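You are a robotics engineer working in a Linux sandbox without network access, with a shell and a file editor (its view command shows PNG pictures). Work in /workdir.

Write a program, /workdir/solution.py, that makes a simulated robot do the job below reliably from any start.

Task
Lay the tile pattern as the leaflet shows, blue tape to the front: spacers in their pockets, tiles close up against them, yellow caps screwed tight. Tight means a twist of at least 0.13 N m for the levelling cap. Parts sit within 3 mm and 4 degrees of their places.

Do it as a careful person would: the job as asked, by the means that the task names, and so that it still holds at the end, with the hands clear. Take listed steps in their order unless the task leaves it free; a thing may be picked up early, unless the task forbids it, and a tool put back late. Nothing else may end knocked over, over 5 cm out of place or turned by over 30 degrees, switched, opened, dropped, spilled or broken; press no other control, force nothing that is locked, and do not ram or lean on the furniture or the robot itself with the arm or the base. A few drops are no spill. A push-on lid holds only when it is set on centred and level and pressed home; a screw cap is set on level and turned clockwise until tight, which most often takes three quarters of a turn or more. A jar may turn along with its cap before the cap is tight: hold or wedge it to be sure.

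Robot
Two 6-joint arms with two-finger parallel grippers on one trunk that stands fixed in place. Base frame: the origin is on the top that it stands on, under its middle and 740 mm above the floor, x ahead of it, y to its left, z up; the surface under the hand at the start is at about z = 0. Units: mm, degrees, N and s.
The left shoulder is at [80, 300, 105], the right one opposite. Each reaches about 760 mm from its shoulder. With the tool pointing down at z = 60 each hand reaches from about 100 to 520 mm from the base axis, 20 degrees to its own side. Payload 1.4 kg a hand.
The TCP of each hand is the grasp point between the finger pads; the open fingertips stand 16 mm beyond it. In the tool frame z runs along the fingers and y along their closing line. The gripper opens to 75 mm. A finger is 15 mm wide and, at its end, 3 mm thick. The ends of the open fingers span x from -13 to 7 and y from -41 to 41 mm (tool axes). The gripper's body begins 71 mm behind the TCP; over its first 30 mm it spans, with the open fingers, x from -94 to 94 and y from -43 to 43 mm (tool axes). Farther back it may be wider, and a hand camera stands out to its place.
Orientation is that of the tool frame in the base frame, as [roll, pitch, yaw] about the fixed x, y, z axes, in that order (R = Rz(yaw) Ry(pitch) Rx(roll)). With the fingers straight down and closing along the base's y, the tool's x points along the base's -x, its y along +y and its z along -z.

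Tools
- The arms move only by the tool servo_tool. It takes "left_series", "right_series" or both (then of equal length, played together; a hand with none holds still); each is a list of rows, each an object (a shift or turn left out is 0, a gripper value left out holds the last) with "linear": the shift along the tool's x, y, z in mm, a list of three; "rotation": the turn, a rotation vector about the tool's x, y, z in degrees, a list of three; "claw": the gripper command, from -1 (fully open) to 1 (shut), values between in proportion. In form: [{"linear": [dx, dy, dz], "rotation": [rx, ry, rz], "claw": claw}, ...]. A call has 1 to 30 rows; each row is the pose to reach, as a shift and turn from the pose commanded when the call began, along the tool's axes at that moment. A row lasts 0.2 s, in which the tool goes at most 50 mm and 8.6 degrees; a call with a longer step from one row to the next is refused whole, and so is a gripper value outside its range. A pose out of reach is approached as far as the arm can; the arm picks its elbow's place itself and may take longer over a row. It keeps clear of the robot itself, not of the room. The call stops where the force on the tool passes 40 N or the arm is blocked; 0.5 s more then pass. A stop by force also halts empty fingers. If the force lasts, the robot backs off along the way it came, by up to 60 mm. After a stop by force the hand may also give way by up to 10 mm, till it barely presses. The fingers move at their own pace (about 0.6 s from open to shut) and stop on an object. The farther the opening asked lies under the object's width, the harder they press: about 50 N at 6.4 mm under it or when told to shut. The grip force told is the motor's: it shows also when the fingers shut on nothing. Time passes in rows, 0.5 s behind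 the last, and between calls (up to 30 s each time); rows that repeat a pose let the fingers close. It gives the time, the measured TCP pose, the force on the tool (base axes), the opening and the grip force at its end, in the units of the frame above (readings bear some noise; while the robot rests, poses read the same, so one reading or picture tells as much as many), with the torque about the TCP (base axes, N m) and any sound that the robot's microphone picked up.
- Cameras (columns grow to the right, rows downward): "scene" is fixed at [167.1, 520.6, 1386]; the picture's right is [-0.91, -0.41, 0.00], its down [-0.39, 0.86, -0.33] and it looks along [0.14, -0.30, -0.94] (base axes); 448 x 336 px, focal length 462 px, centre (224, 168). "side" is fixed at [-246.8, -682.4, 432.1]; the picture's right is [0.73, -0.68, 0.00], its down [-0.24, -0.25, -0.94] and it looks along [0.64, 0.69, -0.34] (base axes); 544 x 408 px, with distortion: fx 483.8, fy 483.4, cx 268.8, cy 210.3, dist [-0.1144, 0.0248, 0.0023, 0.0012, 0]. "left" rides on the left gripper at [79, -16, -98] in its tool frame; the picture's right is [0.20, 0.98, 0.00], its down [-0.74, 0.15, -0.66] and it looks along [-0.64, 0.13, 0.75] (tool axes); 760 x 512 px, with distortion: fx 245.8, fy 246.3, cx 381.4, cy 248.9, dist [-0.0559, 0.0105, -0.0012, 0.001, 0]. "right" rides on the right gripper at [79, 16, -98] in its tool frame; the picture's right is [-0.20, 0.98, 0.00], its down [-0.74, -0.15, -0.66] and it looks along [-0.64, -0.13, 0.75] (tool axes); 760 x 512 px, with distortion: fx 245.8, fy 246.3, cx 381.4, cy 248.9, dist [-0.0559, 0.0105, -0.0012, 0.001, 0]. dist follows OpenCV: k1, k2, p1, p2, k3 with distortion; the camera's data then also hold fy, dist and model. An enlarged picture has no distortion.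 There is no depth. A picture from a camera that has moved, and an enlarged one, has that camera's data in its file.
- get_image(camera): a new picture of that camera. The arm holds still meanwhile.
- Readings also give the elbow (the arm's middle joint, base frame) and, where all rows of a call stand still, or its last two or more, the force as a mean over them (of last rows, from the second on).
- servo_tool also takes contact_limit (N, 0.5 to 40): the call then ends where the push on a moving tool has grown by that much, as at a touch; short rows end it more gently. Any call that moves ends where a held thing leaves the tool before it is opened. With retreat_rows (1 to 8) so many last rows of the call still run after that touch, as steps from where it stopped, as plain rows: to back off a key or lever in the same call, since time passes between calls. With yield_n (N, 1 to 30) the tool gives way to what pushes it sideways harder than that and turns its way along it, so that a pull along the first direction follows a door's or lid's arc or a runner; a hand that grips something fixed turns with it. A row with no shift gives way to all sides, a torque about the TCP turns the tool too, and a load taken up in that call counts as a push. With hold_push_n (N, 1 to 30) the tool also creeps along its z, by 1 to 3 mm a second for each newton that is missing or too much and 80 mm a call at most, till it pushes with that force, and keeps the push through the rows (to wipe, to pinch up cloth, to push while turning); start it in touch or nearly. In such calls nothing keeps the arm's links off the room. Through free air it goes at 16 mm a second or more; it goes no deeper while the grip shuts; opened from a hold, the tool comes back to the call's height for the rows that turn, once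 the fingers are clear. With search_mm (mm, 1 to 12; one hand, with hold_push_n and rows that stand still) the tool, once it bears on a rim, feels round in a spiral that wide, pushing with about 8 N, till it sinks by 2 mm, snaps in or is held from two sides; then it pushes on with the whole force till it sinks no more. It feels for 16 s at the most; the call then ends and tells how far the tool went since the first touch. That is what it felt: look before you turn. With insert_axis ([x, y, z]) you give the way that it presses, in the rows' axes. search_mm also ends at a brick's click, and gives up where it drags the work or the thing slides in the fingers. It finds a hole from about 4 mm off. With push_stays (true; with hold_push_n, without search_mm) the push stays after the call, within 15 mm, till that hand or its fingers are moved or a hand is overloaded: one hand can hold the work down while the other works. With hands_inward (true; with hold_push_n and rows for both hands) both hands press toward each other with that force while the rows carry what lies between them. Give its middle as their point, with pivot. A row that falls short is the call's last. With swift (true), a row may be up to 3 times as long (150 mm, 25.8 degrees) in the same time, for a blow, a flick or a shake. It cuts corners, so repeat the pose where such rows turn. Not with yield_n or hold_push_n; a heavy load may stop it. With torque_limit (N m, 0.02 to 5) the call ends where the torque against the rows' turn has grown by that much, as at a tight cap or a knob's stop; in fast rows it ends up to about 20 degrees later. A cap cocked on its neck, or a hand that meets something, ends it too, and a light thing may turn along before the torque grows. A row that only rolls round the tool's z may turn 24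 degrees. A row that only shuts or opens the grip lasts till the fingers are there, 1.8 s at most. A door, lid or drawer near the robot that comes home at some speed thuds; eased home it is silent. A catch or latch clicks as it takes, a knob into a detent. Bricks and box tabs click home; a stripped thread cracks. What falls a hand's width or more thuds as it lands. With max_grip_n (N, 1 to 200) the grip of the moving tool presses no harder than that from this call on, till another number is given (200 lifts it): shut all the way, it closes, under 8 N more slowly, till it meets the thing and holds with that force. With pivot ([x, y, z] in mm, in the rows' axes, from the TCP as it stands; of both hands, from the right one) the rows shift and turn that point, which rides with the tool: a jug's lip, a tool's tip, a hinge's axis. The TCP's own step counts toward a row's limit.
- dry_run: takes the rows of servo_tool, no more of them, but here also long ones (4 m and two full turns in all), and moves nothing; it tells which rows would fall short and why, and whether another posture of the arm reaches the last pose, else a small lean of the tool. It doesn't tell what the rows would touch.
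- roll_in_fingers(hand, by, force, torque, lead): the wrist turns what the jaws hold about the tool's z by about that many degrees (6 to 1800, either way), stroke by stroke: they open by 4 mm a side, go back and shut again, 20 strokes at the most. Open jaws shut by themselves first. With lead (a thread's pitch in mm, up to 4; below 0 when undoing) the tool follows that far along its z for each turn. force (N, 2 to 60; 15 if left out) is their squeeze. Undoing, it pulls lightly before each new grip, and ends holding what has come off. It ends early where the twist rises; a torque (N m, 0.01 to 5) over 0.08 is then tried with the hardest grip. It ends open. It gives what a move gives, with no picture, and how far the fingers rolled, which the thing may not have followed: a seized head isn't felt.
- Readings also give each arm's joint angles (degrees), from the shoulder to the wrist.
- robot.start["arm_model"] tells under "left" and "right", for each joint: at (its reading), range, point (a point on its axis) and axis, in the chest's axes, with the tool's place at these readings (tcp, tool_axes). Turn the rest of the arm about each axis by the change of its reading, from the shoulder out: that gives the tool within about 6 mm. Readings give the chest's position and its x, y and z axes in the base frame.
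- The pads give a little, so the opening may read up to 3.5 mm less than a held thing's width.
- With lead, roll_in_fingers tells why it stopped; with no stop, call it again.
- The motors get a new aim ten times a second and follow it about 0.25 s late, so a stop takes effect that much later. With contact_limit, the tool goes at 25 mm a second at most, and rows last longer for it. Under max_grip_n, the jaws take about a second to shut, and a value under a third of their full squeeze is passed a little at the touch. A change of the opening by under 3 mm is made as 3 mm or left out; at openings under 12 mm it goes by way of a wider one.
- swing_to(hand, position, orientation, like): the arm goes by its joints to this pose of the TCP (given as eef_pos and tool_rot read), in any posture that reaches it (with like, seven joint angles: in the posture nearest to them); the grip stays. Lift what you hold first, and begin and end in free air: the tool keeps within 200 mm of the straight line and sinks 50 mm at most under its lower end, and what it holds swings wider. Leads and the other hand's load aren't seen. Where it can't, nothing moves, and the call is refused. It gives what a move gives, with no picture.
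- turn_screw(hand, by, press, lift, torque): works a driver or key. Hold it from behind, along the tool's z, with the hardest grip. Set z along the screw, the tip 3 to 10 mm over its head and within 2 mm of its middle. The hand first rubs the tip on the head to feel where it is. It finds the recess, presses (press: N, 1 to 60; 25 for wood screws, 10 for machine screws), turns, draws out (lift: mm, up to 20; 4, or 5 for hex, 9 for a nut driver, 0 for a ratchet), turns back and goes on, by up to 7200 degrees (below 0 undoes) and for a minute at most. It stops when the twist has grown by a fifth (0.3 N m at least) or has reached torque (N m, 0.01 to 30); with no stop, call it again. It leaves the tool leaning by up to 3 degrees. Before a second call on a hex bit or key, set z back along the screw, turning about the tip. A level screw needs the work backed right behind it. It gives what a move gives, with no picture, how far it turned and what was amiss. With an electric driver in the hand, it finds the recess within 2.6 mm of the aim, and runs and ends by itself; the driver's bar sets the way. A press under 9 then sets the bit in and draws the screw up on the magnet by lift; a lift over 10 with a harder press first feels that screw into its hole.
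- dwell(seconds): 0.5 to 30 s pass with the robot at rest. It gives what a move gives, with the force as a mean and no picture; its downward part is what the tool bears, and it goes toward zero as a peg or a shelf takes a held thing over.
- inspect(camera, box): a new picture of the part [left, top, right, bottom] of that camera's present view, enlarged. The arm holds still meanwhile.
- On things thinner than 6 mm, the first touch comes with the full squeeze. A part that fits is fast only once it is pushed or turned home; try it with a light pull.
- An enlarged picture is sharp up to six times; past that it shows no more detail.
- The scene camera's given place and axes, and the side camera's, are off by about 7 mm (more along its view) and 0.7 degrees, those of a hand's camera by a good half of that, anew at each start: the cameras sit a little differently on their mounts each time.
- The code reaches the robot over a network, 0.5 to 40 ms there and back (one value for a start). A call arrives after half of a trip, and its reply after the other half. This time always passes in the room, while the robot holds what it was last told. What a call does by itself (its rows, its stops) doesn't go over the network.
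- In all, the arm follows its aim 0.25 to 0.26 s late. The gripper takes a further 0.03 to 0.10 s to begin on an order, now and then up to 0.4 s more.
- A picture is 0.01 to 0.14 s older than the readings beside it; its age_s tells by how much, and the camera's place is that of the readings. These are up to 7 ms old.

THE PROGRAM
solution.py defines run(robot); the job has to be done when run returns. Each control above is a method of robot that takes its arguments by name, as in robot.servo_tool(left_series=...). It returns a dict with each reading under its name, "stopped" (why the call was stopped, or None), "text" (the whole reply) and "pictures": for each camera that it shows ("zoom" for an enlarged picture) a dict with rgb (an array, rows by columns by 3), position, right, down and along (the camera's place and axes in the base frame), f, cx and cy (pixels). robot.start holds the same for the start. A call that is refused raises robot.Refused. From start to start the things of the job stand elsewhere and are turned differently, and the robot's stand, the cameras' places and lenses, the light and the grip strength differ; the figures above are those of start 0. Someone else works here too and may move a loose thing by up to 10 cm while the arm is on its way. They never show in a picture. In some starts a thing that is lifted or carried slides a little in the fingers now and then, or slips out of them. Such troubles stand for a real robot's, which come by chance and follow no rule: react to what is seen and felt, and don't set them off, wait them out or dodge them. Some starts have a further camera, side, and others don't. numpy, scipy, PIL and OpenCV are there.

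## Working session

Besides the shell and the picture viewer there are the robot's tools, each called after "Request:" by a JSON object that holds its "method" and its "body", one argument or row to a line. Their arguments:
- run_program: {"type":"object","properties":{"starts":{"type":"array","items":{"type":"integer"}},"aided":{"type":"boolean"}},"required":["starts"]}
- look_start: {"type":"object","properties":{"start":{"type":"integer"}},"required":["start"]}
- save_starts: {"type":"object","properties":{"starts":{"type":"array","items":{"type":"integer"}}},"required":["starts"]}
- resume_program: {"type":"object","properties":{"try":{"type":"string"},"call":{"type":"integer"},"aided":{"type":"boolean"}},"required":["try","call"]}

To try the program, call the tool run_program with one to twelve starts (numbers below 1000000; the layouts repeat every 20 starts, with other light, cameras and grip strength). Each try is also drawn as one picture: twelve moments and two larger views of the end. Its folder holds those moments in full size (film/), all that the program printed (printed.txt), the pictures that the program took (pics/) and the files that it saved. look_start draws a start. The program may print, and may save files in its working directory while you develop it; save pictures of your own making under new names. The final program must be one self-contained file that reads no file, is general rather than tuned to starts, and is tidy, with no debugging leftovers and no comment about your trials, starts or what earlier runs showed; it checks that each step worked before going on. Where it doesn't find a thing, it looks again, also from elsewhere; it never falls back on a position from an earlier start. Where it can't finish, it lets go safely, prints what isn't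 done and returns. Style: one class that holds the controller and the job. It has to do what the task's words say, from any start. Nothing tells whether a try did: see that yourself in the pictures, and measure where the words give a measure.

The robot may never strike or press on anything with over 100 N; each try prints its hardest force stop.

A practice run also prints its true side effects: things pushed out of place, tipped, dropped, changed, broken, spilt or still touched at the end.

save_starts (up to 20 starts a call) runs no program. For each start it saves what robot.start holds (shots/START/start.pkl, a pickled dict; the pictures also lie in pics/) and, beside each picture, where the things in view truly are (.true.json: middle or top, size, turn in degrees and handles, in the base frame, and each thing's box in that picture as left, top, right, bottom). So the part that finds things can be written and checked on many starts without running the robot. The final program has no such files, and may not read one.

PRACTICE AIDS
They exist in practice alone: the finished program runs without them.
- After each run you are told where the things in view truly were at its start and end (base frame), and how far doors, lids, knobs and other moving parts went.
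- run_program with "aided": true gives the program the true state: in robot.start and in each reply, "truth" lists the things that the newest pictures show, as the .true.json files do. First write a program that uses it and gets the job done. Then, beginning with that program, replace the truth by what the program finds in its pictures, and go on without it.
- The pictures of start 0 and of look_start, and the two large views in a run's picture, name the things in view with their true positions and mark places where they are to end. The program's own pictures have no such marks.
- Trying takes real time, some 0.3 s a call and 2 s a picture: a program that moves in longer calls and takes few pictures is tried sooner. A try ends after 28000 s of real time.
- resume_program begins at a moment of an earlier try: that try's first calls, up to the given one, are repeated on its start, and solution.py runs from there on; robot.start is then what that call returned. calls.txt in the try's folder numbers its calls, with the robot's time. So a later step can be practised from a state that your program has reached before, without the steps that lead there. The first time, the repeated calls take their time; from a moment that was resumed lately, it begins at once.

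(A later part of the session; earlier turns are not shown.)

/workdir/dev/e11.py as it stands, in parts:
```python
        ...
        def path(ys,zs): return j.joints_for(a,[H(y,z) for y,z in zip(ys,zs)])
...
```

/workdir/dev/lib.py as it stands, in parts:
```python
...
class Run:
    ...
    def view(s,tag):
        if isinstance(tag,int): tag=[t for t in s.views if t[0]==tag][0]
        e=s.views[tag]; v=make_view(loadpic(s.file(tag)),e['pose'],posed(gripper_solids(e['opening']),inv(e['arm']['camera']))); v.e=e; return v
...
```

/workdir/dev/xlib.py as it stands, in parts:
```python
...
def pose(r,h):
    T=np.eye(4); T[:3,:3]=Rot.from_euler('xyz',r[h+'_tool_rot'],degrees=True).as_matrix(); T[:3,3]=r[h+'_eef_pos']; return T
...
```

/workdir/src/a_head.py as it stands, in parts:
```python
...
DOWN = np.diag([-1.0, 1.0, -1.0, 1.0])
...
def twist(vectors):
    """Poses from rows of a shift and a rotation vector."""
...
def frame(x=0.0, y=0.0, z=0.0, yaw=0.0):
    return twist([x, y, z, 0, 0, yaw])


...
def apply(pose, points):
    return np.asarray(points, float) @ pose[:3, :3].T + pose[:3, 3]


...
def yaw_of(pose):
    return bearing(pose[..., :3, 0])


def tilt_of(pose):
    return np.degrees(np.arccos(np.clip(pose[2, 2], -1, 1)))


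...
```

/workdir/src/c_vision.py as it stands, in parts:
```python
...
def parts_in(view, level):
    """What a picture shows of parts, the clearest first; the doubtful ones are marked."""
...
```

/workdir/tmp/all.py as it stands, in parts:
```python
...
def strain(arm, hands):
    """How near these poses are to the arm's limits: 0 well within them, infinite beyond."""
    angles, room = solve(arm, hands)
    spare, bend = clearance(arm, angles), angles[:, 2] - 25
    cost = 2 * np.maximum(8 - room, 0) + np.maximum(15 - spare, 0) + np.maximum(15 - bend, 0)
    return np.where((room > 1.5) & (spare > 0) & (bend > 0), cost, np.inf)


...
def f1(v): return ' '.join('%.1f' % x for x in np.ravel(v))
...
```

```bash
cd /workdir; ls dev; cat dev/build.sh dev/resume.sh dev/e7.py dev/e8.py dev/e9.py; cat dev/harness.py 2>/dev/null | head -220
```

```text
an2.py
build.sh
e1.py
e10.py
e11.py
e2.py
e3.py
e4.py
e5.py
e6.py
e7.py
e8.py
e9.py
ed.py
harness.py
hb.py
hb2.py
kfit.py
kfit2.py
lf.py
lf2.py
lf3.py
lib.py
mkset.py
mock.py
mont.py
plan.py
resume.sh
rk.py
rk2.py
sh1.py
show.py
snd.py
sp1.py
sp2.py
sp3.py
sp4.py
sp5.py
sp6.py
sp7.py
stat.py
sv.py
sv2.py
sv3.py
sv4.py
sv5.py
t.py
v1.py
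vlib.py
xlib.py
cd /workdir; cat src/[a-y]_*.py dev/harness.py "$@" > solution.py; python3 -m py_compile solution.py
# sh dev/resume.sh run call dev/eN.py : solution.py with the snapshot of that call embedded as SNAP, SNAPN
cd /workdir; python3 - "$1" "$2" <<'P'
import sys,pickle,base64
D=pickle.load(open(f'runs/{sys.argv[1]}/log.pkl','rb')); n=int(sys.argv[2]); print('snaps',sorted(D['snaps']))
open('tmp/snap.py','w').write('SNAP=%r\nSNAPN=%d\n'%(base64.b64encode(D['snaps'][n]).decode(),n))
P
sh dev/build.sh tmp/snap.py "$3"; ls -la solution.py
def run(robot):
    j=start_dev(robot,Dev)
    try: j.work(); j.say('end')
    except Exception: print(traceback.format_exc()[-900:])
    finally: save_log()
def run(robot):
    j=start_dev(robot,Dev); rng=np.random.default_rng(int(abs(robot.start['left_eef_pos'][0]*1000+robot.start['right_eef_pos'][2]*77)))
    try:
        j.persist(j.prepare); j.take_stock(j.steps[0]); j.snap()
        for rnd in (0,1):
            for part in [p for p in j.parts if p.kind!='tile']:
                if not any(part is p for p in j.parts): continue
                routes=[j.route(part,part.pose,s.place,s.rise) for s in j.steps[0 if part.kind=='spacer' else 4]]; route=min(routes,key=lambda r:r.cost)
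                if route.cost==np.inf: continue
                was=part.pose
                try:
                    j.take(part,route); j.drop=int(rng.integers(4,8)) if rnd==0 else rng.uniform(.3,.9)
                    j.set_down(route.arm,route.place,route.rise)
                except RuntimeError as e:
                    j.recover(); spot=part.pose[:2,3]; j.survey(spot); new=[p for p in j.parts if p.kind==part.kind and norm(p.pose[:2,3]-spot)<45]
                    j.say(part.kind,rnd,str(e)[:30],'from',f1(was[:3,3]),'at',f1(part.pose[:3,3]),'found',[f1(p.pose[:3,3]) for p in new]); j.snap()
        j.withdraw(); j.say('end')
    except Exception: print(traceback.format_exc()[-900:])
    finally: save_log()
def run(robot):
    j=start_dev(robot,Dev,SNAP,SNAPN)
    try:
        for spot,turn in (((300,-120),0),((420,-120),30),((330,-230),-40),((450,-280),0),((260,-330),30),((360,-60),-50),((400,-200),60)):
            arm=j.arms['right']; pose=j.outlook(arm,np.array(spot,float),turn)
            if pose is None: continue
            j.travel(arm,pose,opening=75); view=j.look(arm); LOG.append(dict(kind='truth',tag=view.tag,truth=j.robot.last.get('truth')))
            C=likely_places(view,j.level-12)
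            for kind in('cap','spacer'):
                for rank,(k,p) in enumerate([c for c in C if c[0]==kind][:5]):
                    v=j.look_closely(arm,kind,p,margin=25); LOG.append(dict(kind='cand',tag=v.tag,whole=view.tag,what=kind,rank=rank,pose=p))
        j.say('end')
    except Exception: print(traceback.format_exc()[-900:])
    finally: save_log()


# ---- development harness (not part of the final program)
import pickle, time, traceback
np.set_printoptions(precision=2, suppress=True, linewidth=200)
LOG = []; PICS = []
class Spy:
    def __init__(s, robot): s._r = robot; s.start = robot.start; s.Refused = robot.Refused; s.n = 0; s.last = None; s.drop = None
    def __getattr__(s, name):
        f = getattr(s._r, name)
        def call(**k):
            if name == 'servo_tool' and s.drop:
                rows = k.get('left_series') or k['right_series']; rows[-3]['claw'] = s.drop; rows[-1]['claw'] = 1; s.drop = None
            r = f(**k); s.n += 1; s.last = r
            if name in ('get_image', 'inspect'): s.pic = (s.n, 'zoom' if name == 'inspect' else k['camera']); PICS.append(s.pic)
            else:
                LOG.append(dict(kind='call', n=s.n, name=name, k=k, r={a: b for a, b in r.items() if a not in ('pictures', 'truth')}))
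                if r['stopped'] and 'torque' not in r['stopped']: print('   STOP', s.n, r['stopped'])
            return r
        return call
JOB = None
_make_view, _locate, _refine = make_view, locate, refine
def make_view(picture, pose, solids=()):
    v = _make_view(picture, pose, solids); v.tag = getattr(JOB.robot, 'pic', None) if JOB else None; return v
def locate(views, pieces, guess, offsets, grain, spread, blockers=(), **k):
    t = time.process_time(); f = _locate(views, pieces, guess, offsets, grain, spread, blockers, **k)
    names = [next((n for n, s in SHAPES.items() if s is p[0]), 'other') for p in pieces]
    LOG.append(dict(kind='fit', tags=[v.tag for v in views], pieces=list(zip(names, [p[1] for p in pieces])), guess=guess, fit=f and dict(vars(f)), grain=grain, spread=spread,
                    cpu=time.process_time() - t, by=traceback.extract_stack(limit=3)[-2].name, blockers=[b.astype(np.float32) for b in blockers]))
    return f
def armstate(a): return {k: (v.copy() if isinstance(v, np.ndarray) else v) for k, v in vars(a).items() if k in ('name', 'model', 'sag', 'drive', 'play', 'command', 'motors', 'camera')}
import copy, base64
def f1(v): return ' '.join('%.1f' % x for x in np.ravel(v))
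def snapshot(j):
    d = {k: v for k, v in vars(j).items() if k not in ('robot', 'reply')}
    for a in j.arms.values(): a.lens.image = None; a.lens.maps = {}
    return pickle.dumps(d)
SNAPS = {}
class Dev(TileSetter):
    def snap(s): SNAPS[s.robot.n] = snapshot(s)
    def look(s, arm, *a, **k):
        v = super().look(arm, *a, **k)
        LOG.append(dict(kind='view', tag=v.tag, pose=v.pose, arm=armstate(arm), opening=s.opening(arm), board=s.board, note=getattr(s, 'note', ''), held=arm.held and dict(kind=arm.held.kind, in_hand=arm.held.in_hand)))
        return v
    def follow(s, arm, path, **k):
        before = armstate(arm); drop = getattr(s, 'drop', None)
        if drop and arm.held and len(path) > 8:
            s.drop = None; n = min(drop if drop >= 1 else max(int(drop * len(path)), 4), 26); s.robot.drop = 1 - 2 * min(s.opening(arm) + 16, 75) / 75
            super().follow(arm, path[:n + 2], **k); s.set_fingers(arm, 0); s.note_('DROP', arm.held.kind, 'row', n, 'of', len(path), f1(s.hand(arm)[:3, 3]))
            raise RuntimeError('the held thing left the tool (test)')
        try: super().follow(arm, path, **k)
        finally: LOG.append(dict(kind='follow', n=s.robot.n, before=before, after=armstate(arm), goal=np.array(path[-1]), k=k, rows=len(path), by=traceback.extract_stack(limit=3)[-3].name))
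    def say(s, *a): print('[%d %.0fs]' % (s.robot.n, s.reply['t']), *a)
    def note_(s, *a): LOG.append(dict(kind='note', n=s.robot.n, t=s.reply['t'], text=' '.join(str(x) for x in a)))
    def aim(s, arm, target, within, **k):
        n = s.robot.n; super().aim(arm, target, within, **k); s.note_('  aim x%d' % (s.robot.n - n), f1(s.miss(arm, target)))
    def lower(s, arm, place, *a):
        n = s.robot.n
        try: super().lower(arm, place, *a)
        finally: s.note_('  lower', a, 'calls', s.robot.n - n, f1(untwist(inv(s.board @ place) @ s.hand(arm) @ arm.held.in_hand)), 'F', f1(s.reply[arm.name + '_ft_force']))
    def take(s, part, route):
        arm = route.arm; before = part.pose; super().take(part, route); s.note_('  took; seen off', f1(untwist(inv(before) @ part.pose)), 'width %.1f' % s.opening(arm))
    def sight_both(s, arm, place):
        p = arm.held; a, b = p.in_hand, s.board; r = super().sight_both(arm, place); q = [e['fit']['quality'] for e in LOG if e['kind'] == 'fit' and e['fit']][-2:]
        s.note_('  sight q %.2f %.2f' % tuple(q), 'inhand', f1(untwist(inv(a) @ p.in_hand)), '| board', f1(untwist(inv(b) @ s.board)), '| off', f1(untwist(inv(s.board @ place) @ p.pose)), '| F', f1(s.reply[arm.name + '_ft_force'])); return r
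    def check(s, arm, part, level):
        super().check(arm, part, level); q = [e['fit']['quality'] for e in LOG if e['kind'] == 'fit' and e['fit']][-2:]
        s.note_('  check q %.2f %.2f' % tuple(q), f1(untwist(inv(s.board) @ part.pose)))
    def bring(s, part, slot, route):
        s.note_('bring', sort_of(part), f1(part.pose[:2, 3]), route.arm.name, 'cost %.0f' % route.cost, 'lean %.0f' % tilt_of(route.grip @ DOWN), 'to', f1(route.place[:3, 3]), '' if slot else 'RELAY')
        super().bring(part, slot, route)
    def finish(s, slot):
        if slot.kind == 'cap' or slot.kind == 'tile' and slot.home[1, 3]: s.snap()
        super().finish(slot); s.note_('  done', *[f1(x) for x in s.offset(slot.part, slot.home)])
    def stroke_for(s, slot):
        r = super().stroke_for(slot); s.note_('  stroke', r.arm.name, 'sweep', r.sweep, 'lean %.0f cost %.0f' % (tilt_of(r.grip @ DOWN), r.cost)); return r
    def spin(s, stroke, axis):
        a = stroke.arm; m = s.miss(a, axis @ stroke.grip); r = super().spin(stroke, axis)
        s.note_('  spin at', f1((inv(s.board) @ axis)[:3, 3] - [0, 0, 9]), 'miss', f1(m[:3]), '-> %.0f' % r[0], r[1], 'T %.2f w %.1f' % (s.reply[a.name + '_ft_torque'][2], s.opening(a))); return r
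    def tighten(s, stroke, axis, drag):
        n = len(LOG); r = super().tighten(stroke, axis, drag)
        s.note_('  tighten at', f1((inv(s.board) @ axis)[:3, 3] - [0, 0, 9]), 'drag %.2f turned %.0f' % (drag, r), ' '.join('%.2f' % e['r'][stroke.arm.name + '_ft_torque'][2] for e in LOG[n:] if e['kind'] == 'call')); return r
    def next_move(s, step): s.snap(); return super().next_move(step)
    def survey(s, spot, turn=0):
        super().survey(spot, turn); s.note_('survey', f1(spot), turn, len(s.parts), 'missing', s.missing())
    def setback(s, e): s.say('SETBACK', str(e)[:90]); s.note_('SETBACK', e)
def start_dev(robot, cls, snap=None, n=0):
    global JOB
    if snap:
        JOB = cls.__new__(cls); vars(JOB).update(pickle.loads(base64.b64decode(snap))); JOB.robot = Spy(robot); JOB.robot.n = n; JOB.reply = robot.start
    else: JOB = cls(Spy(robot))
    JOB.robot.pic = (0, 'scene'); return JOB
def save_log():
    pickle.dump(dict(log=LOG, pics=PICS, start={k: v for k, v in JOB.robot.start.items() if k != 'pictures'}, board=JOB.board, snaps=SNAPS,
                     arms={h: {k: v for k, v in vars(a).items() if k != 'lens'} for h, a in JOB.arms.items()}, parts=JOB.parts), open('log.pkl', 'wb'))
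    open('notes.txt', 'w').write(''.join('[%d %.0fs] %s\n' % (e['n'], e['t'], e['text']) for e in LOG if e['kind'] == 'note'))
```

```bash
cd /workdir; grep -h -B0 "STOP" runs/01[5-9]*/printed.txt runs/02[02]*/printed.txt | head -20; for r in runs/01[5-9]_* runs/02[02]_*; do grep -B4 -h "SETBACK.*\(left the\|slipp\|leaves\)" $r/notes.txt 2>/dev/null | grep "bring\|SETBACK" | cut -c1-130 | sed "s|^|$r |"; done; cat dev/lf.py | head -40; cat dev/mock.py; tail -30 runs/021_start5/printed.txt | cut -c1-170
```

```text
   STOP 109 stopped in row 9 (right hand): the torque grew by the amount asked; the commanded pose is now the measured one
--
   STOP 335 stopped in row 5 (right hand): the held thing left the tool; the commanded pose is now the measured one
--
   STOP 368 stopped in row 7 (right hand): the held thing left the tool; the commanded pose is now the measured one
--
   STOP 568 stopped in row 16 (left hand): the held thing left the tool; the commanded pose is now the measured one
--
   STOP 95 stopped in row 17 (right hand): the held thing left the tool; the commanded pose is now the measured one
runs/019_start100 [329 603s] bring cream 373.2 -207.0 right cost 12 lean 0 to 104.0 -59.0 0.0 
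runs/019_start100 [335 620s] SETBACK stopped in row 5 (right hand): the held thing left the tool; the commanded pose is now the measured one
runs/019_start100 [362 663s] bring green 267.7 -210.3 right cost 14 lean 4 to 0.0 -59.0 0.0 
runs/019_start100 [368 680s] SETBACK stopped in row 7 (right hand): the held thing left the tool; the commanded pose is now the measured one
runs/020_start216 [568 1064s] SETBACK stopped in row 16 (left hand): the held thing left the tool; the commanded pose is now the measured one
runs/022_start313 [87 176s] bring spacer 459.5 -356.5 right cost 0 lean 0 to -52.0 27.0 -4.0 
runs/022_start313 [95 193s] SETBACK stopped in row 17 (right hand): the held thing left the tool; the commanded pose is now the measured one
import sys; sys.path.insert(0,'/workdir/dev')
from lib import *
out=[]
for run in sys.argv[2:]:
    r=Run(run); C=[e for e in r.log if e['kind']=='cand']
    for e in C[int(sys.argv[1])::2]:
        v=r.view(e['tag']); t=time.process_time(); f=locate_fallen(v,e['what'],e['pose']); out.append(Record(run=run,e=e,f=f,cpu=time.process_time()-t))
pickle.dump(out,open('/workdir/tmp/lf%s.pkl'%sys.argv[1],'wb'))
# python3 dev/mock.py run call 'code' : runs code on a snapshot with an ideal robot and ideal vision (catches python errors)
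import sys,pickle,base64,glob,os
os.chdir('/workdir')
src=''.join(open(f).read() for f in sorted(glob.glob('src/[a-y]_*.py')))+open('dev/harness.py').read()
exec(compile(src,'all','exec')); open('tmp/all.py','w').write(src)
D=pickle.load(open(glob.glob(f'runs/{sys.argv[1]}')[0]+'/log.pkl','rb')); n=int(sys.argv[2]) or max(D['snaps'])
class Mock:
    class Refused(Exception): pass
    def __init__(s): s.start={}; s.t=0
    def bind(s,j):
        s.j=j; s.cmd={h:a.command.copy() for h,a in j.arms.items()}; s.q={h:a.motors.copy() for h,a in j.arms.items()}; s.w={h:75. for h in j.arms}; s.c=dict(s.w); s.sag={h:a.sag.copy() for h,a in j.arms.items()}; j.reply=s.rep()
    def rep(s,**k):
        r=dict(t=s.t,stopped=None,text='',pictures={})
        for h,a in s.j.arms.items():
            P=chain(a,s.q[h][None])[0][0]; q=np.zeros(7); q[JOINTS]=s.q[h]
            r.update({h+'_eef_pos':P[:3,3],h+'_tool_rot':Rotation.from_matrix(P[:3,:3]).as_euler('xyz',degrees=True),h+'_joint angles':q.round(1),h+'_gripper_width':s.w[h],h+'_ft_force':np.zeros(3),h+'_ft_torque':np.array([0,0,.25*(getattr(s,'grip',0)==40 and s.w[h]<30)]),h+'_grip_force':0})
        r.update(k); return r
    def servo_tool(s,**k):
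        s.grip=k.get('max_grip_n',getattr(s,'grip',0))
        for h,a in s.j.arms.items():
            rows=k.get(h+'_series')
            if not rows: continue
            assert 1<=len(rows)<=30
            c0=s.cmd[h]; last=np.eye(4)
            for row in rows:
                T=twist(np.r_[row.get('linear',[0]*3),row.get('rotation',[0]*3)]); d=untwist(inv(last)@T); last=T
                pace=3 if k.get('swift') else 1; assert norm(d[:3])<=50*pace and (norm(d[3:])<=8.6*pace or norm(d[3:5])<1e-6 and norm(d[3:])<=24),d
                s.cmd[h]=c0@T; q,room=solve(a,s.cmd[h][None],s.q[h]+s.sag[h],chain); q=q[0]-s.sag[h]
                s.q[h]=np.clip(s.q[h],q-FRICTION,q+FRICTION); s.t+=.2
                if 'claw' in row: s.c[h]=(1-row['claw'])*37.5
            tcp=s.j.hand(a)[:3,3]; near=[GRIP[p.kind].width-1.5 for p in sorted(s.j.parts,key=lambda p:-p.pose[2,3]) if p is a.held or norm(p.pose[:2,3]-tcp[:2])<14 and tcp[2]-p.pose[2,3]<HEIGHT[p.kind]+16]
            s.w[h]=max([s.c[h]]+near[:1])
        s.t+=.5; return s.rep()
    def pic(s): return dict(rgb=np.zeros((512,760,3)),f=246,cx=380,cy=256)
    def get_image(s,camera): return s.rep(pictures={camera:s.pic()})
    def inspect(s,camera,box): assert 0<=box[0]<box[2]<=760 and 0<=box[1]<box[3]<=512,box; return s.rep(pictures={'zoom':s.pic()})
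    def dwell(s,seconds): s.t+=seconds; return s.rep()
    def roll_in_fingers(s,**k): s.t+=10; return s.rep(text='tight')
def _locate(views,pieces,guess,offsets,grain,spread,blockers=(),**k):
    assert np.asarray(offsets).shape[1]==6 and len(spread)==6
    return Record(pose=guess,offset=np.zeros(6),quality=.8,seen=100,doubt=np.ones(6)*.1,merit=3)
def polish(views,pieces,fit,*a,**k): return fit
def glaze_hues(v,p): return np.array([1,-1.])
m=Mock(); j=start_dev(m,Dev,base64.b64encode(D['snaps'][n]),n); m.bind(j)
if not hasattr(j,'stock_known'):
    j.stock_known=True; j.failed_routes=[]; old=j.steps; j.steps=leaflet_steps()
    for a,b in zip(sum(old,[]),sum(j.steps,[])):
        if a.part: b.part=a.part; b.done=True; a.part.slot=b
    for a in j.arms.values(): a.fingers_found=True
j.letdowns=getattr(j,'letdowns',[])
for p in j.parts: p.sides=[]
try: exec(sys.argv[3])
finally:
    if len(sys.argv)>4: print(''.join('[%d %.0fs] %s\n' % (e['n'], e['t'], e['text']) for e in LOG if e['kind'] == 'note' and sys.argv[4] in e['text']))
    print('end t %.0f calls %d cpu %.0f'%(m.t,j.robot.n,time.process_time()))
[72 137s] cap 0 the held thing left the tool ( from 415.6 -369.8 17.5 at 410.0 -347.0 88.6 found ['418.8 -371.0 16.4']
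[80 150s] spacer 0 the held thing left the tool ( from 413.7 -307.8 17.0 at 409.1 -288.8 87.7 found ['414.7 -307.7 16.0']
[90 168s] cap 0 the held thing left the tool ( from 493.1 -380.2 16.6 at 485.9 -369.1 86.2 found ['496.5 -378.3 16.2']
[98 183s] spacer 0 the held thing left the tool ( from 493.8 -307.3 16.1 at 482.4 -287.7 87.1 found []
[106 197s] cap 0 the held thing left the tool ( from 335.7 -371.5 16.0 at 334.9 -341.4 89.5 found ['339.1 -371.9 16.5']
[114 211s] spacer 0 the held thing left the tool ( from 334.4 -309.8 16.6 at 334.7 -294.3 88.7 found ['336.8 -310.0 16.9']
[122 225s] cap 0 the held thing left the tool ( from 240.9 -392.1 16.5 at 250.3 -376.6 88.7 found ['245.5 -391.3 17.0']
[130 239s] spacer 0 the held thing left the tool ( from 254.8 -311.0 16.6 at 259.3 -302.4 88.2 found ['256.1 -310.7 16.7']
[138 258s] cap 1 the held thing left the tool ( from 418.0 -371.0 16.0 at 344.1 -21.0 89.5 found ['354.5 -56.2 26.3']
[146 272s] spacer 1 the held thing left the tool ( from 414.3 -307.6 16.1 at 394.4 -251.3 88.4 found ['409.7 -289.9 16.2']
[157 294s] cap 1 the held thing left the tool ( from 496.4 -379.5 17.1 at 369.9 -85.0 89.4 found ['354.4 -54.0 25.6']
[165 314s] cap 1 the held thing left the tool ( from 339.1 -372.1 15.9 at 342.1 -34.9 89.0 found ['353.9 -55.1 25.9']
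[173 331s] spacer 1 the held thing left the tool ( from 337.4 -309.4 16.8 at 338.9 -106.5 88.4 found []
[181 348s] cap 1 the held thing left the tool ( from 245.8 -391.9 16.5 at 303.3 -212.0 88.6 found []
[189 360s] spacer 1 the held thing left the tool ( from 255.1 -309.8 16.8 at 277.4 -252.1 88.5 found ['266.1 -284.5 17.2']
[191 366s] end
```

```bash
cd /workdir; cat > tmp/rt.py <<'E'
pit=lambda a: twist(np.outer(a,np.eye(6)[4]))
leans=np.arange(0,46,5)
print('board',f1(j.board[:3,3]),yaw_of(j.board))
for x,y in ((250,-330),(350,-330),(480,-330),(250,-180),(380,-180),(480,-150),(280,0),(360,0),(450,0)):
    row=[]
    for d in range(0,360,30):
        best=-1
        for arm in j.arms.values():
            for heading in (0,180):
                H=frame(x,y,24,d)@pit(leans)@frame(yaw=heading)@DOWN@frame(z=-12)
                ok=(strain(arm,H)<25)
                if ok.any(): best=max(best,leans[ok].max())
        row.append(best)
    print(x,y,row and ' '.join('%3d'%r for r in row))
print('release')
leans=np.arange(20,61,5)
for x,y in ((280,0),(360,0),(450,0),(360,-100)):
  for heading in (0,180):
    row=[]; arm=j.arms['right']
    for d in range(0,360,30):
        H=frame(x,y,62,d)@pit(-leans)@frame(yaw=heading)@DOWN@frame(z=-12); ok=strain(arm,H)<25
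        row.append(leans[ok].max() if ok.any() else -1)
    print(x,y,heading,' '.join('%3d'%r for r in row))
E
python3 dev/mock.py 021_start5 189 'exec(open("tmp/rt.py").read())'; cat dev/lf2.py | head -30; cat dev/lib.py | head -70
```

```text
board 370.4 38.4 26.6 -89.69916825547473
250 -330  40  45  45  45  45  45   5  45  45  45  45  40
350 -330  25  30  45  45  45  45  45  45  45  45  35  25
480 -330   5   5  15  45  45  45  45  45  45  45  10   5
250 -180  40  35  45  45  45  45  45  45  45  45  45  45
380 -180  15  15  45  45  45  45  45  45  45  45  45  25
480 -150   0   0   0  45  45  45  45  45  45  45  30   5
280 0  20  45  45  45  45  45  45  45  45  45  45  45
360 0  10  30  45  45  45  45  45  45  45  45  45  30
450 0  -1  10  45  45  45  45  45  45  45  45  45   5
release
280 0 0  60  60  60  60  60  40  -1  -1  -1  -1  -1  50
280 0 180  60  -1  -1  -1  60  40  -1  -1  -1  -1  20  60
360 0 0  60  60  60  60  60  20  -1  -1  -1  -1  20  60
360 0 180  -1  -1  -1  -1  60  -1  -1  -1  -1  -1  -1  60
450 0 0  60  60  60  60  -1  -1  -1  -1  -1  -1  -1  60
450 0 180  -1  -1  -1  -1  -1  -1  -1  -1  -1  -1  -1  60
360 -100 0  60  60  60  60  55  20  -1  -1  -1  -1  35  60
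360 -100 180  -1  -1  -1  60  60  20  -1  -1  -1  -1  50  60
end t 0 calls 189 cpu 2
import sys; sys.path.insert(0,'/workdir/dev')
from lib import *
O=sum((pickle.load(open('/workdir/tmp/lf%d.pkl'%k,'rb')) for k in(0,1)),[]); kind=sys.argv[1]; a,b=int(sys.argv[2]),int(sys.argv[3])
O=sorted([o for o in O if o.f and o.e['what']==kind],key=lambda o:-o.f.quality); print(len(O),'cpu %.1f'%np.mean([o.cpu for o in O]),np.round([o.f.quality for o in O],2)); R={}; ims=[]
for o in O[a:b]:
    r=R.setdefault(o.run,None) or Run(o.run); R[o.run]=r; v=r.view(o.e['tag']); P=o.f.pose
    im=cv2.resize(np.clip(v.image[:,:,::-1],0,255).astype(np.uint8),None,fx=1,fy=1); m=outline(v,alone(kind),P,3); U=project(v,apply(inv(v.pose)@P,m.points))
    c=U.mean(0); h=max(np.ptp(U,axis=0).max()*.8,40); s=240/(2*h); im=cv2.warpAffine(im,np.array([[s,0,120-s*c[0]],[0,s,120-s*c[1]]]),(240,240),flags=cv2.INTER_AREA)
    for u in (U-c)*s+120: im[int(np.clip(u[1],0,239)),int(np.clip(u[0],0,239))]=(255,0,255)
    mid=apply(P,[0,0,HEIGHT[kind]/2]); cv2.putText(im,'%s:%d q%.2f t%.0f'%(o.run[-1],o.e['tag'][0],o.f.quality,tilt_of(P)),(3,14),0,.5,(255,0,0),2); cv2.putText(im,'%.0f %.0f %.0f d%.0f'%(*mid,norm(mid-v.pose[:3,3])),(3,234),0,.5,(255,0,0),2); ims.append(im)
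mont(ims,8,w=240)
import sys,time,os,pickle,json,glob; sys.path.insert(0,'/workdir/dev')
exec(''.join(open(f'/workdir/src/{n}.py').read() for n in('a_head','b_shapes','c_vision','d_kin')))
from vlib import loadpic,mont
np.set_printoptions(precision=2,suppress=True,linewidth=200)
def overlay(view,items,s=1,crop=None):
    im=cv2.resize(np.clip(view.image[:,:,::-1],0,255).astype(np.uint8),None,fx=s,fy=s,interpolation=cv2.INTER_CUBIC)
    for (pieces,pose,*bl),col in zip(items,itertools.cycle([(255,0,255),(255,128,0),(0,0,255)])):
        m=outline(view,pieces,pose,4/s,bl[0] if bl else ())
        for u in project(view,apply(inv(view.pose)@pose,m.points))*s: im[int(u[1]),int(u[0])]=col
    return im
def shape_opt(groups,make,g0,gs,spread,reaches,verbose=True):
    """groups: list of Record(views=[(view,arg)], pose, blockers). make(g,arg)->shape"""
    g=np.array(g0,float); gs=np.array(gs,float); free=np.nonzero(gs>0)[0]
    for G in groups: G.off=np.zeros(6)
    for reach in reaches:
        obs=[]
        for gi,G in enumerate(groups):
            pose=G.pose@twist(G.off)
            for v,arg in G.views:
                S=make(g,arg); m=outline(v,[(S,np.eye(4))],pose,4,getattr(G,'blockers',()))
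                if len(m.points)<6: continue
                tc=inv(v.pose); eye=inv(tc@pose)[:3,3]
                def E(S): return np.r_[S.edges,flank_edges(S,eye)]
                e=E(S)[m.index]; t=norm(m.points-e[:,:3],axis=1)/norm(e[:,3:6]-e[:,:3],axis=1)
                loc=apply(tc@pose,m.points); px=project(v,loc); w=project(v,apply(tc@pose,m.points+.1*m.ways))-px; w/=norm(w,axis=1)[:,None]+1e-12; n=np.c_[w[:,1],-w[:,0]]
                win=np.maximum(reach*v.focal[0]/loc[:,2],2.); pl,stg=crossings(v,px,w,win,m.signs)
                vo=stg*np.exp(-.5*(pl/(win[:,None]*.6))**2); b=vo.argmax(1); r=np.arange(len(b)); d=pl[r,b]; wt=vo[r,b]
                Jp=np.stack([((project(v,apply(tc@G.pose@twist(G.off+.01*k),m.points))-px)*n).sum(1)/.01 for k in np.eye(6)],1)
                Jg=[]
                for k in free:
                    g2=g.copy(); g2[k]+=.01; e2=E(make(g2,arg))[m.index]; P=e2[:,:3]+t[:,None]*(e2[:,3:6]-e2[:,:3]); Jg.append(((project(v,apply(tc@pose,P))-px)*n).sum(1)/.01)
                obs.append((gi,np.array(Jg).T,Jp,d,wt,m.index,d*loc[:,2]/v.focal[0]))
        N=len(free)+6*len(groups); H=np.zeros((N,N)); bb=np.zeros(N)
        for gi,Jg,Jp,d,wt,_,_ in obs:
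            idx=np.r_[np.arange(len(free)),len(free)+6*gi+np.arange(6)]; J=np.c_[Jg,Jp]; H[np.ix_(idx,idx)]+=J.T@(J*wt[:,None]); bb[idx]+=J.T@(wt*d)
        pr=1/np.r_[gs[free],np.tile(spread,len(groups))]**2; x0=np.r_[(g-g0)[free],np.concatenate([G.off for G in groups])]
        dx=np.linalg.solve(H+np.diag(pr),bb-pr*x0); g[free]+=dx[:len(free)]
        for gi,G in enumerate(groups): G.off+=dx[len(free)+6*gi:][:6]
    if verbose: print('g',g,'q %.2f'%np.mean(np.concatenate([o[4] for o in obs])),'rms px %.2f'%np.sqrt(np.average(np.concatenate([o[3] for o in obs])**2,weights=np.concatenate([o[4] for o in obs]))),'\n sd',np.sqrt(np.diag(inv(H+np.diag(pr))))[:len(free)])
    return g,obs
class Run:
    def __init__(s,d):
        s.d=d if os.path.isdir(d) else glob.glob(f'/workdir/runs/{d}')[0]; s.D=pickle.load(open(s.d+'/log.pkl','rb')); s.log=s.D['log']
        s.views={e['tag']:e for e in s.log if e['kind']=='view'}; s.fits=[e for e in s.log if e['kind']=='fit']
        fs=sorted(glob.glob(s.d+'/pics/*.png'),key=lambda f:int(os.path.basename(f).split('_')[0])); tags=s.D.get('pics') or list(s.views); s.files=dict(zip(tags[::-1],fs[::-1]))
    def file(s,tag): return s.files[tag]
    def view(s,tag):
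        if isinstance(tag,int): tag=[t for t in s.views if t[0]==tag][0]
        e=s.views[tag]; v=make_view(loadpic(s.file(tag)),e['pose'],posed(gripper_solids(e['opening']),inv(e['arm']['camera']))); v.e=e; return v
    def arm(s,h): return Record(**s.D['arms'][h])
    def draw(s,e,i=0,sc=1):
        v=s.view(e['tags'][i]); P=[(SHAPES[n] if n!='other' else finger_shape(v.e['opening']),T) for n,T in e['pieces']]
        if e['pieces'][0][0]=='other': v.solids=[]
        im=overlay(v,[(P,e['fit']['pose'] if e['fit'] else e['guess'],e['blockers'])],sc)
        cv2.putText(im,'%d %s q%.2f'%(e['tags'][i][0],e['by'],e['fit']['quality'] if e['fit'] else -1),(5,20),0,.6,(255,0,0),2); return im
    def fitline(s,e):
        f=e['fit']; return '%s %s %s '%([t[0] for t in e['tags']],e['by'],e['pieces'][0][0])+('q%.2f n%d off %s cpu %.1f'%(f['quality'],f['seen'],f['offset'],e['cpu']) if f else 'None')
```

```bash
cd /workdir; cat > tmp/fs.py <<'E'
import sys; sys.path.insert(0,'/workdir/dev')
from lib import *
O=sum((pickle.load(open('/workdir/tmp/lf%d.pkl'%k,'rb')) for k in(0,1)),[])
for run in sys.argv[1:]:
    r=Run(run); F=[]
    for o in O:
        f=o.f
        if o.run==run and f and f.weakest>.4 and f.seen>150 and tilt_of(f.pose)>12:
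            mid=apply(f.pose,[0,0,10])
            if not any(k==o.e['what'] and norm(mid-m)<10 for k,m,_ in F): F.append((o.e['what'],mid,tilt_of(f.pose)))
    print(run,[(k,m.round(),round(t)) for k,m,t in F])
    for tag in sorted({e['whole'] for e in r.log if e['kind']=='cand'}):
        v=r.view(tag)
        for p in parts_in(v,r.D['board'][2,3]-12):
            for k,m,t in F:
                if norm(p.pose[:2,3]-m[:2])<28 and p.kind!='tile': print('  ',tag[0],p.kind,'sure' if p.sure else 'hint','%.2f'%p.clarity,p.pose[:3,3].round(),'near',k,round(t),'d %.0f'%norm(p.pose[:2,3]-m[:2]))
E
(python3 tmp/fs.py 023_start5 > tmp/o1 & python3 tmp/fs.py 024_start2 025_start7 > tmp/o2; wait); cat tmp/o1 tmp/o2; grep -n "pitched" src/*
```

```text
023_start5 [('cap', array([ 337., -336.,   30.]), 105), ('cap', array([ 394., -145.,   35.]), 43), ('spacer', array([ 285., -152.,   25.]), 107), ('cap', array([340., -94.,  42.]), 104)]
   191 spacer hint 1.67 [ 285. -154.   16.] near spacer 107 d 2
   236 cap hint 1.54 [ 341. -332.   13.] near cap 105 d 6
024_start2 [('cap', array([430., -96.,  43.]), 105), ('spacer', array([ 314., -149.,   28.]), 107), ('cap', array([ 507., -141.,   30.]), 104), ('cap', array([440., -91.,  31.]), 104), ('cap', array([ 441., -317.,   30.]), 104)]
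   191 cap hint 1.58 [ 447. -314.   13.] near cap 104 d 7
   191 cap hint 1.44 [436. -90.  16.] near cap 105 d 9
   191 cap hint 1.44 [436. -90.  16.] near cap 104 d 4
   213 spacer sure 2.30 [ 480. -147.   16.] near cap 104 d 27
   213 cap sure 1.73 [ 501. -143.   14.] near cap 104 d 6
   213 cap hint 1.38 [ 446. -312.   13.] near cap 104 d 7
   225 spacer hint 1.55 [ 488. -140.   13.] near cap 104 d 19
   257 spacer hint 1.54 [ 490. -139.   11.] near cap 104 d 17
025_start7 [('spacer', array([ 180., -354.,   17.]), 84), ('cap', array([ 299., -200.,   28.]), 104), ('spacer', array([ 301., -226.,   32.]), 86), ('cap', array([ 303., -206.,   36.]), 105)]
src/a_head.py:81:def pitched(angle):
```

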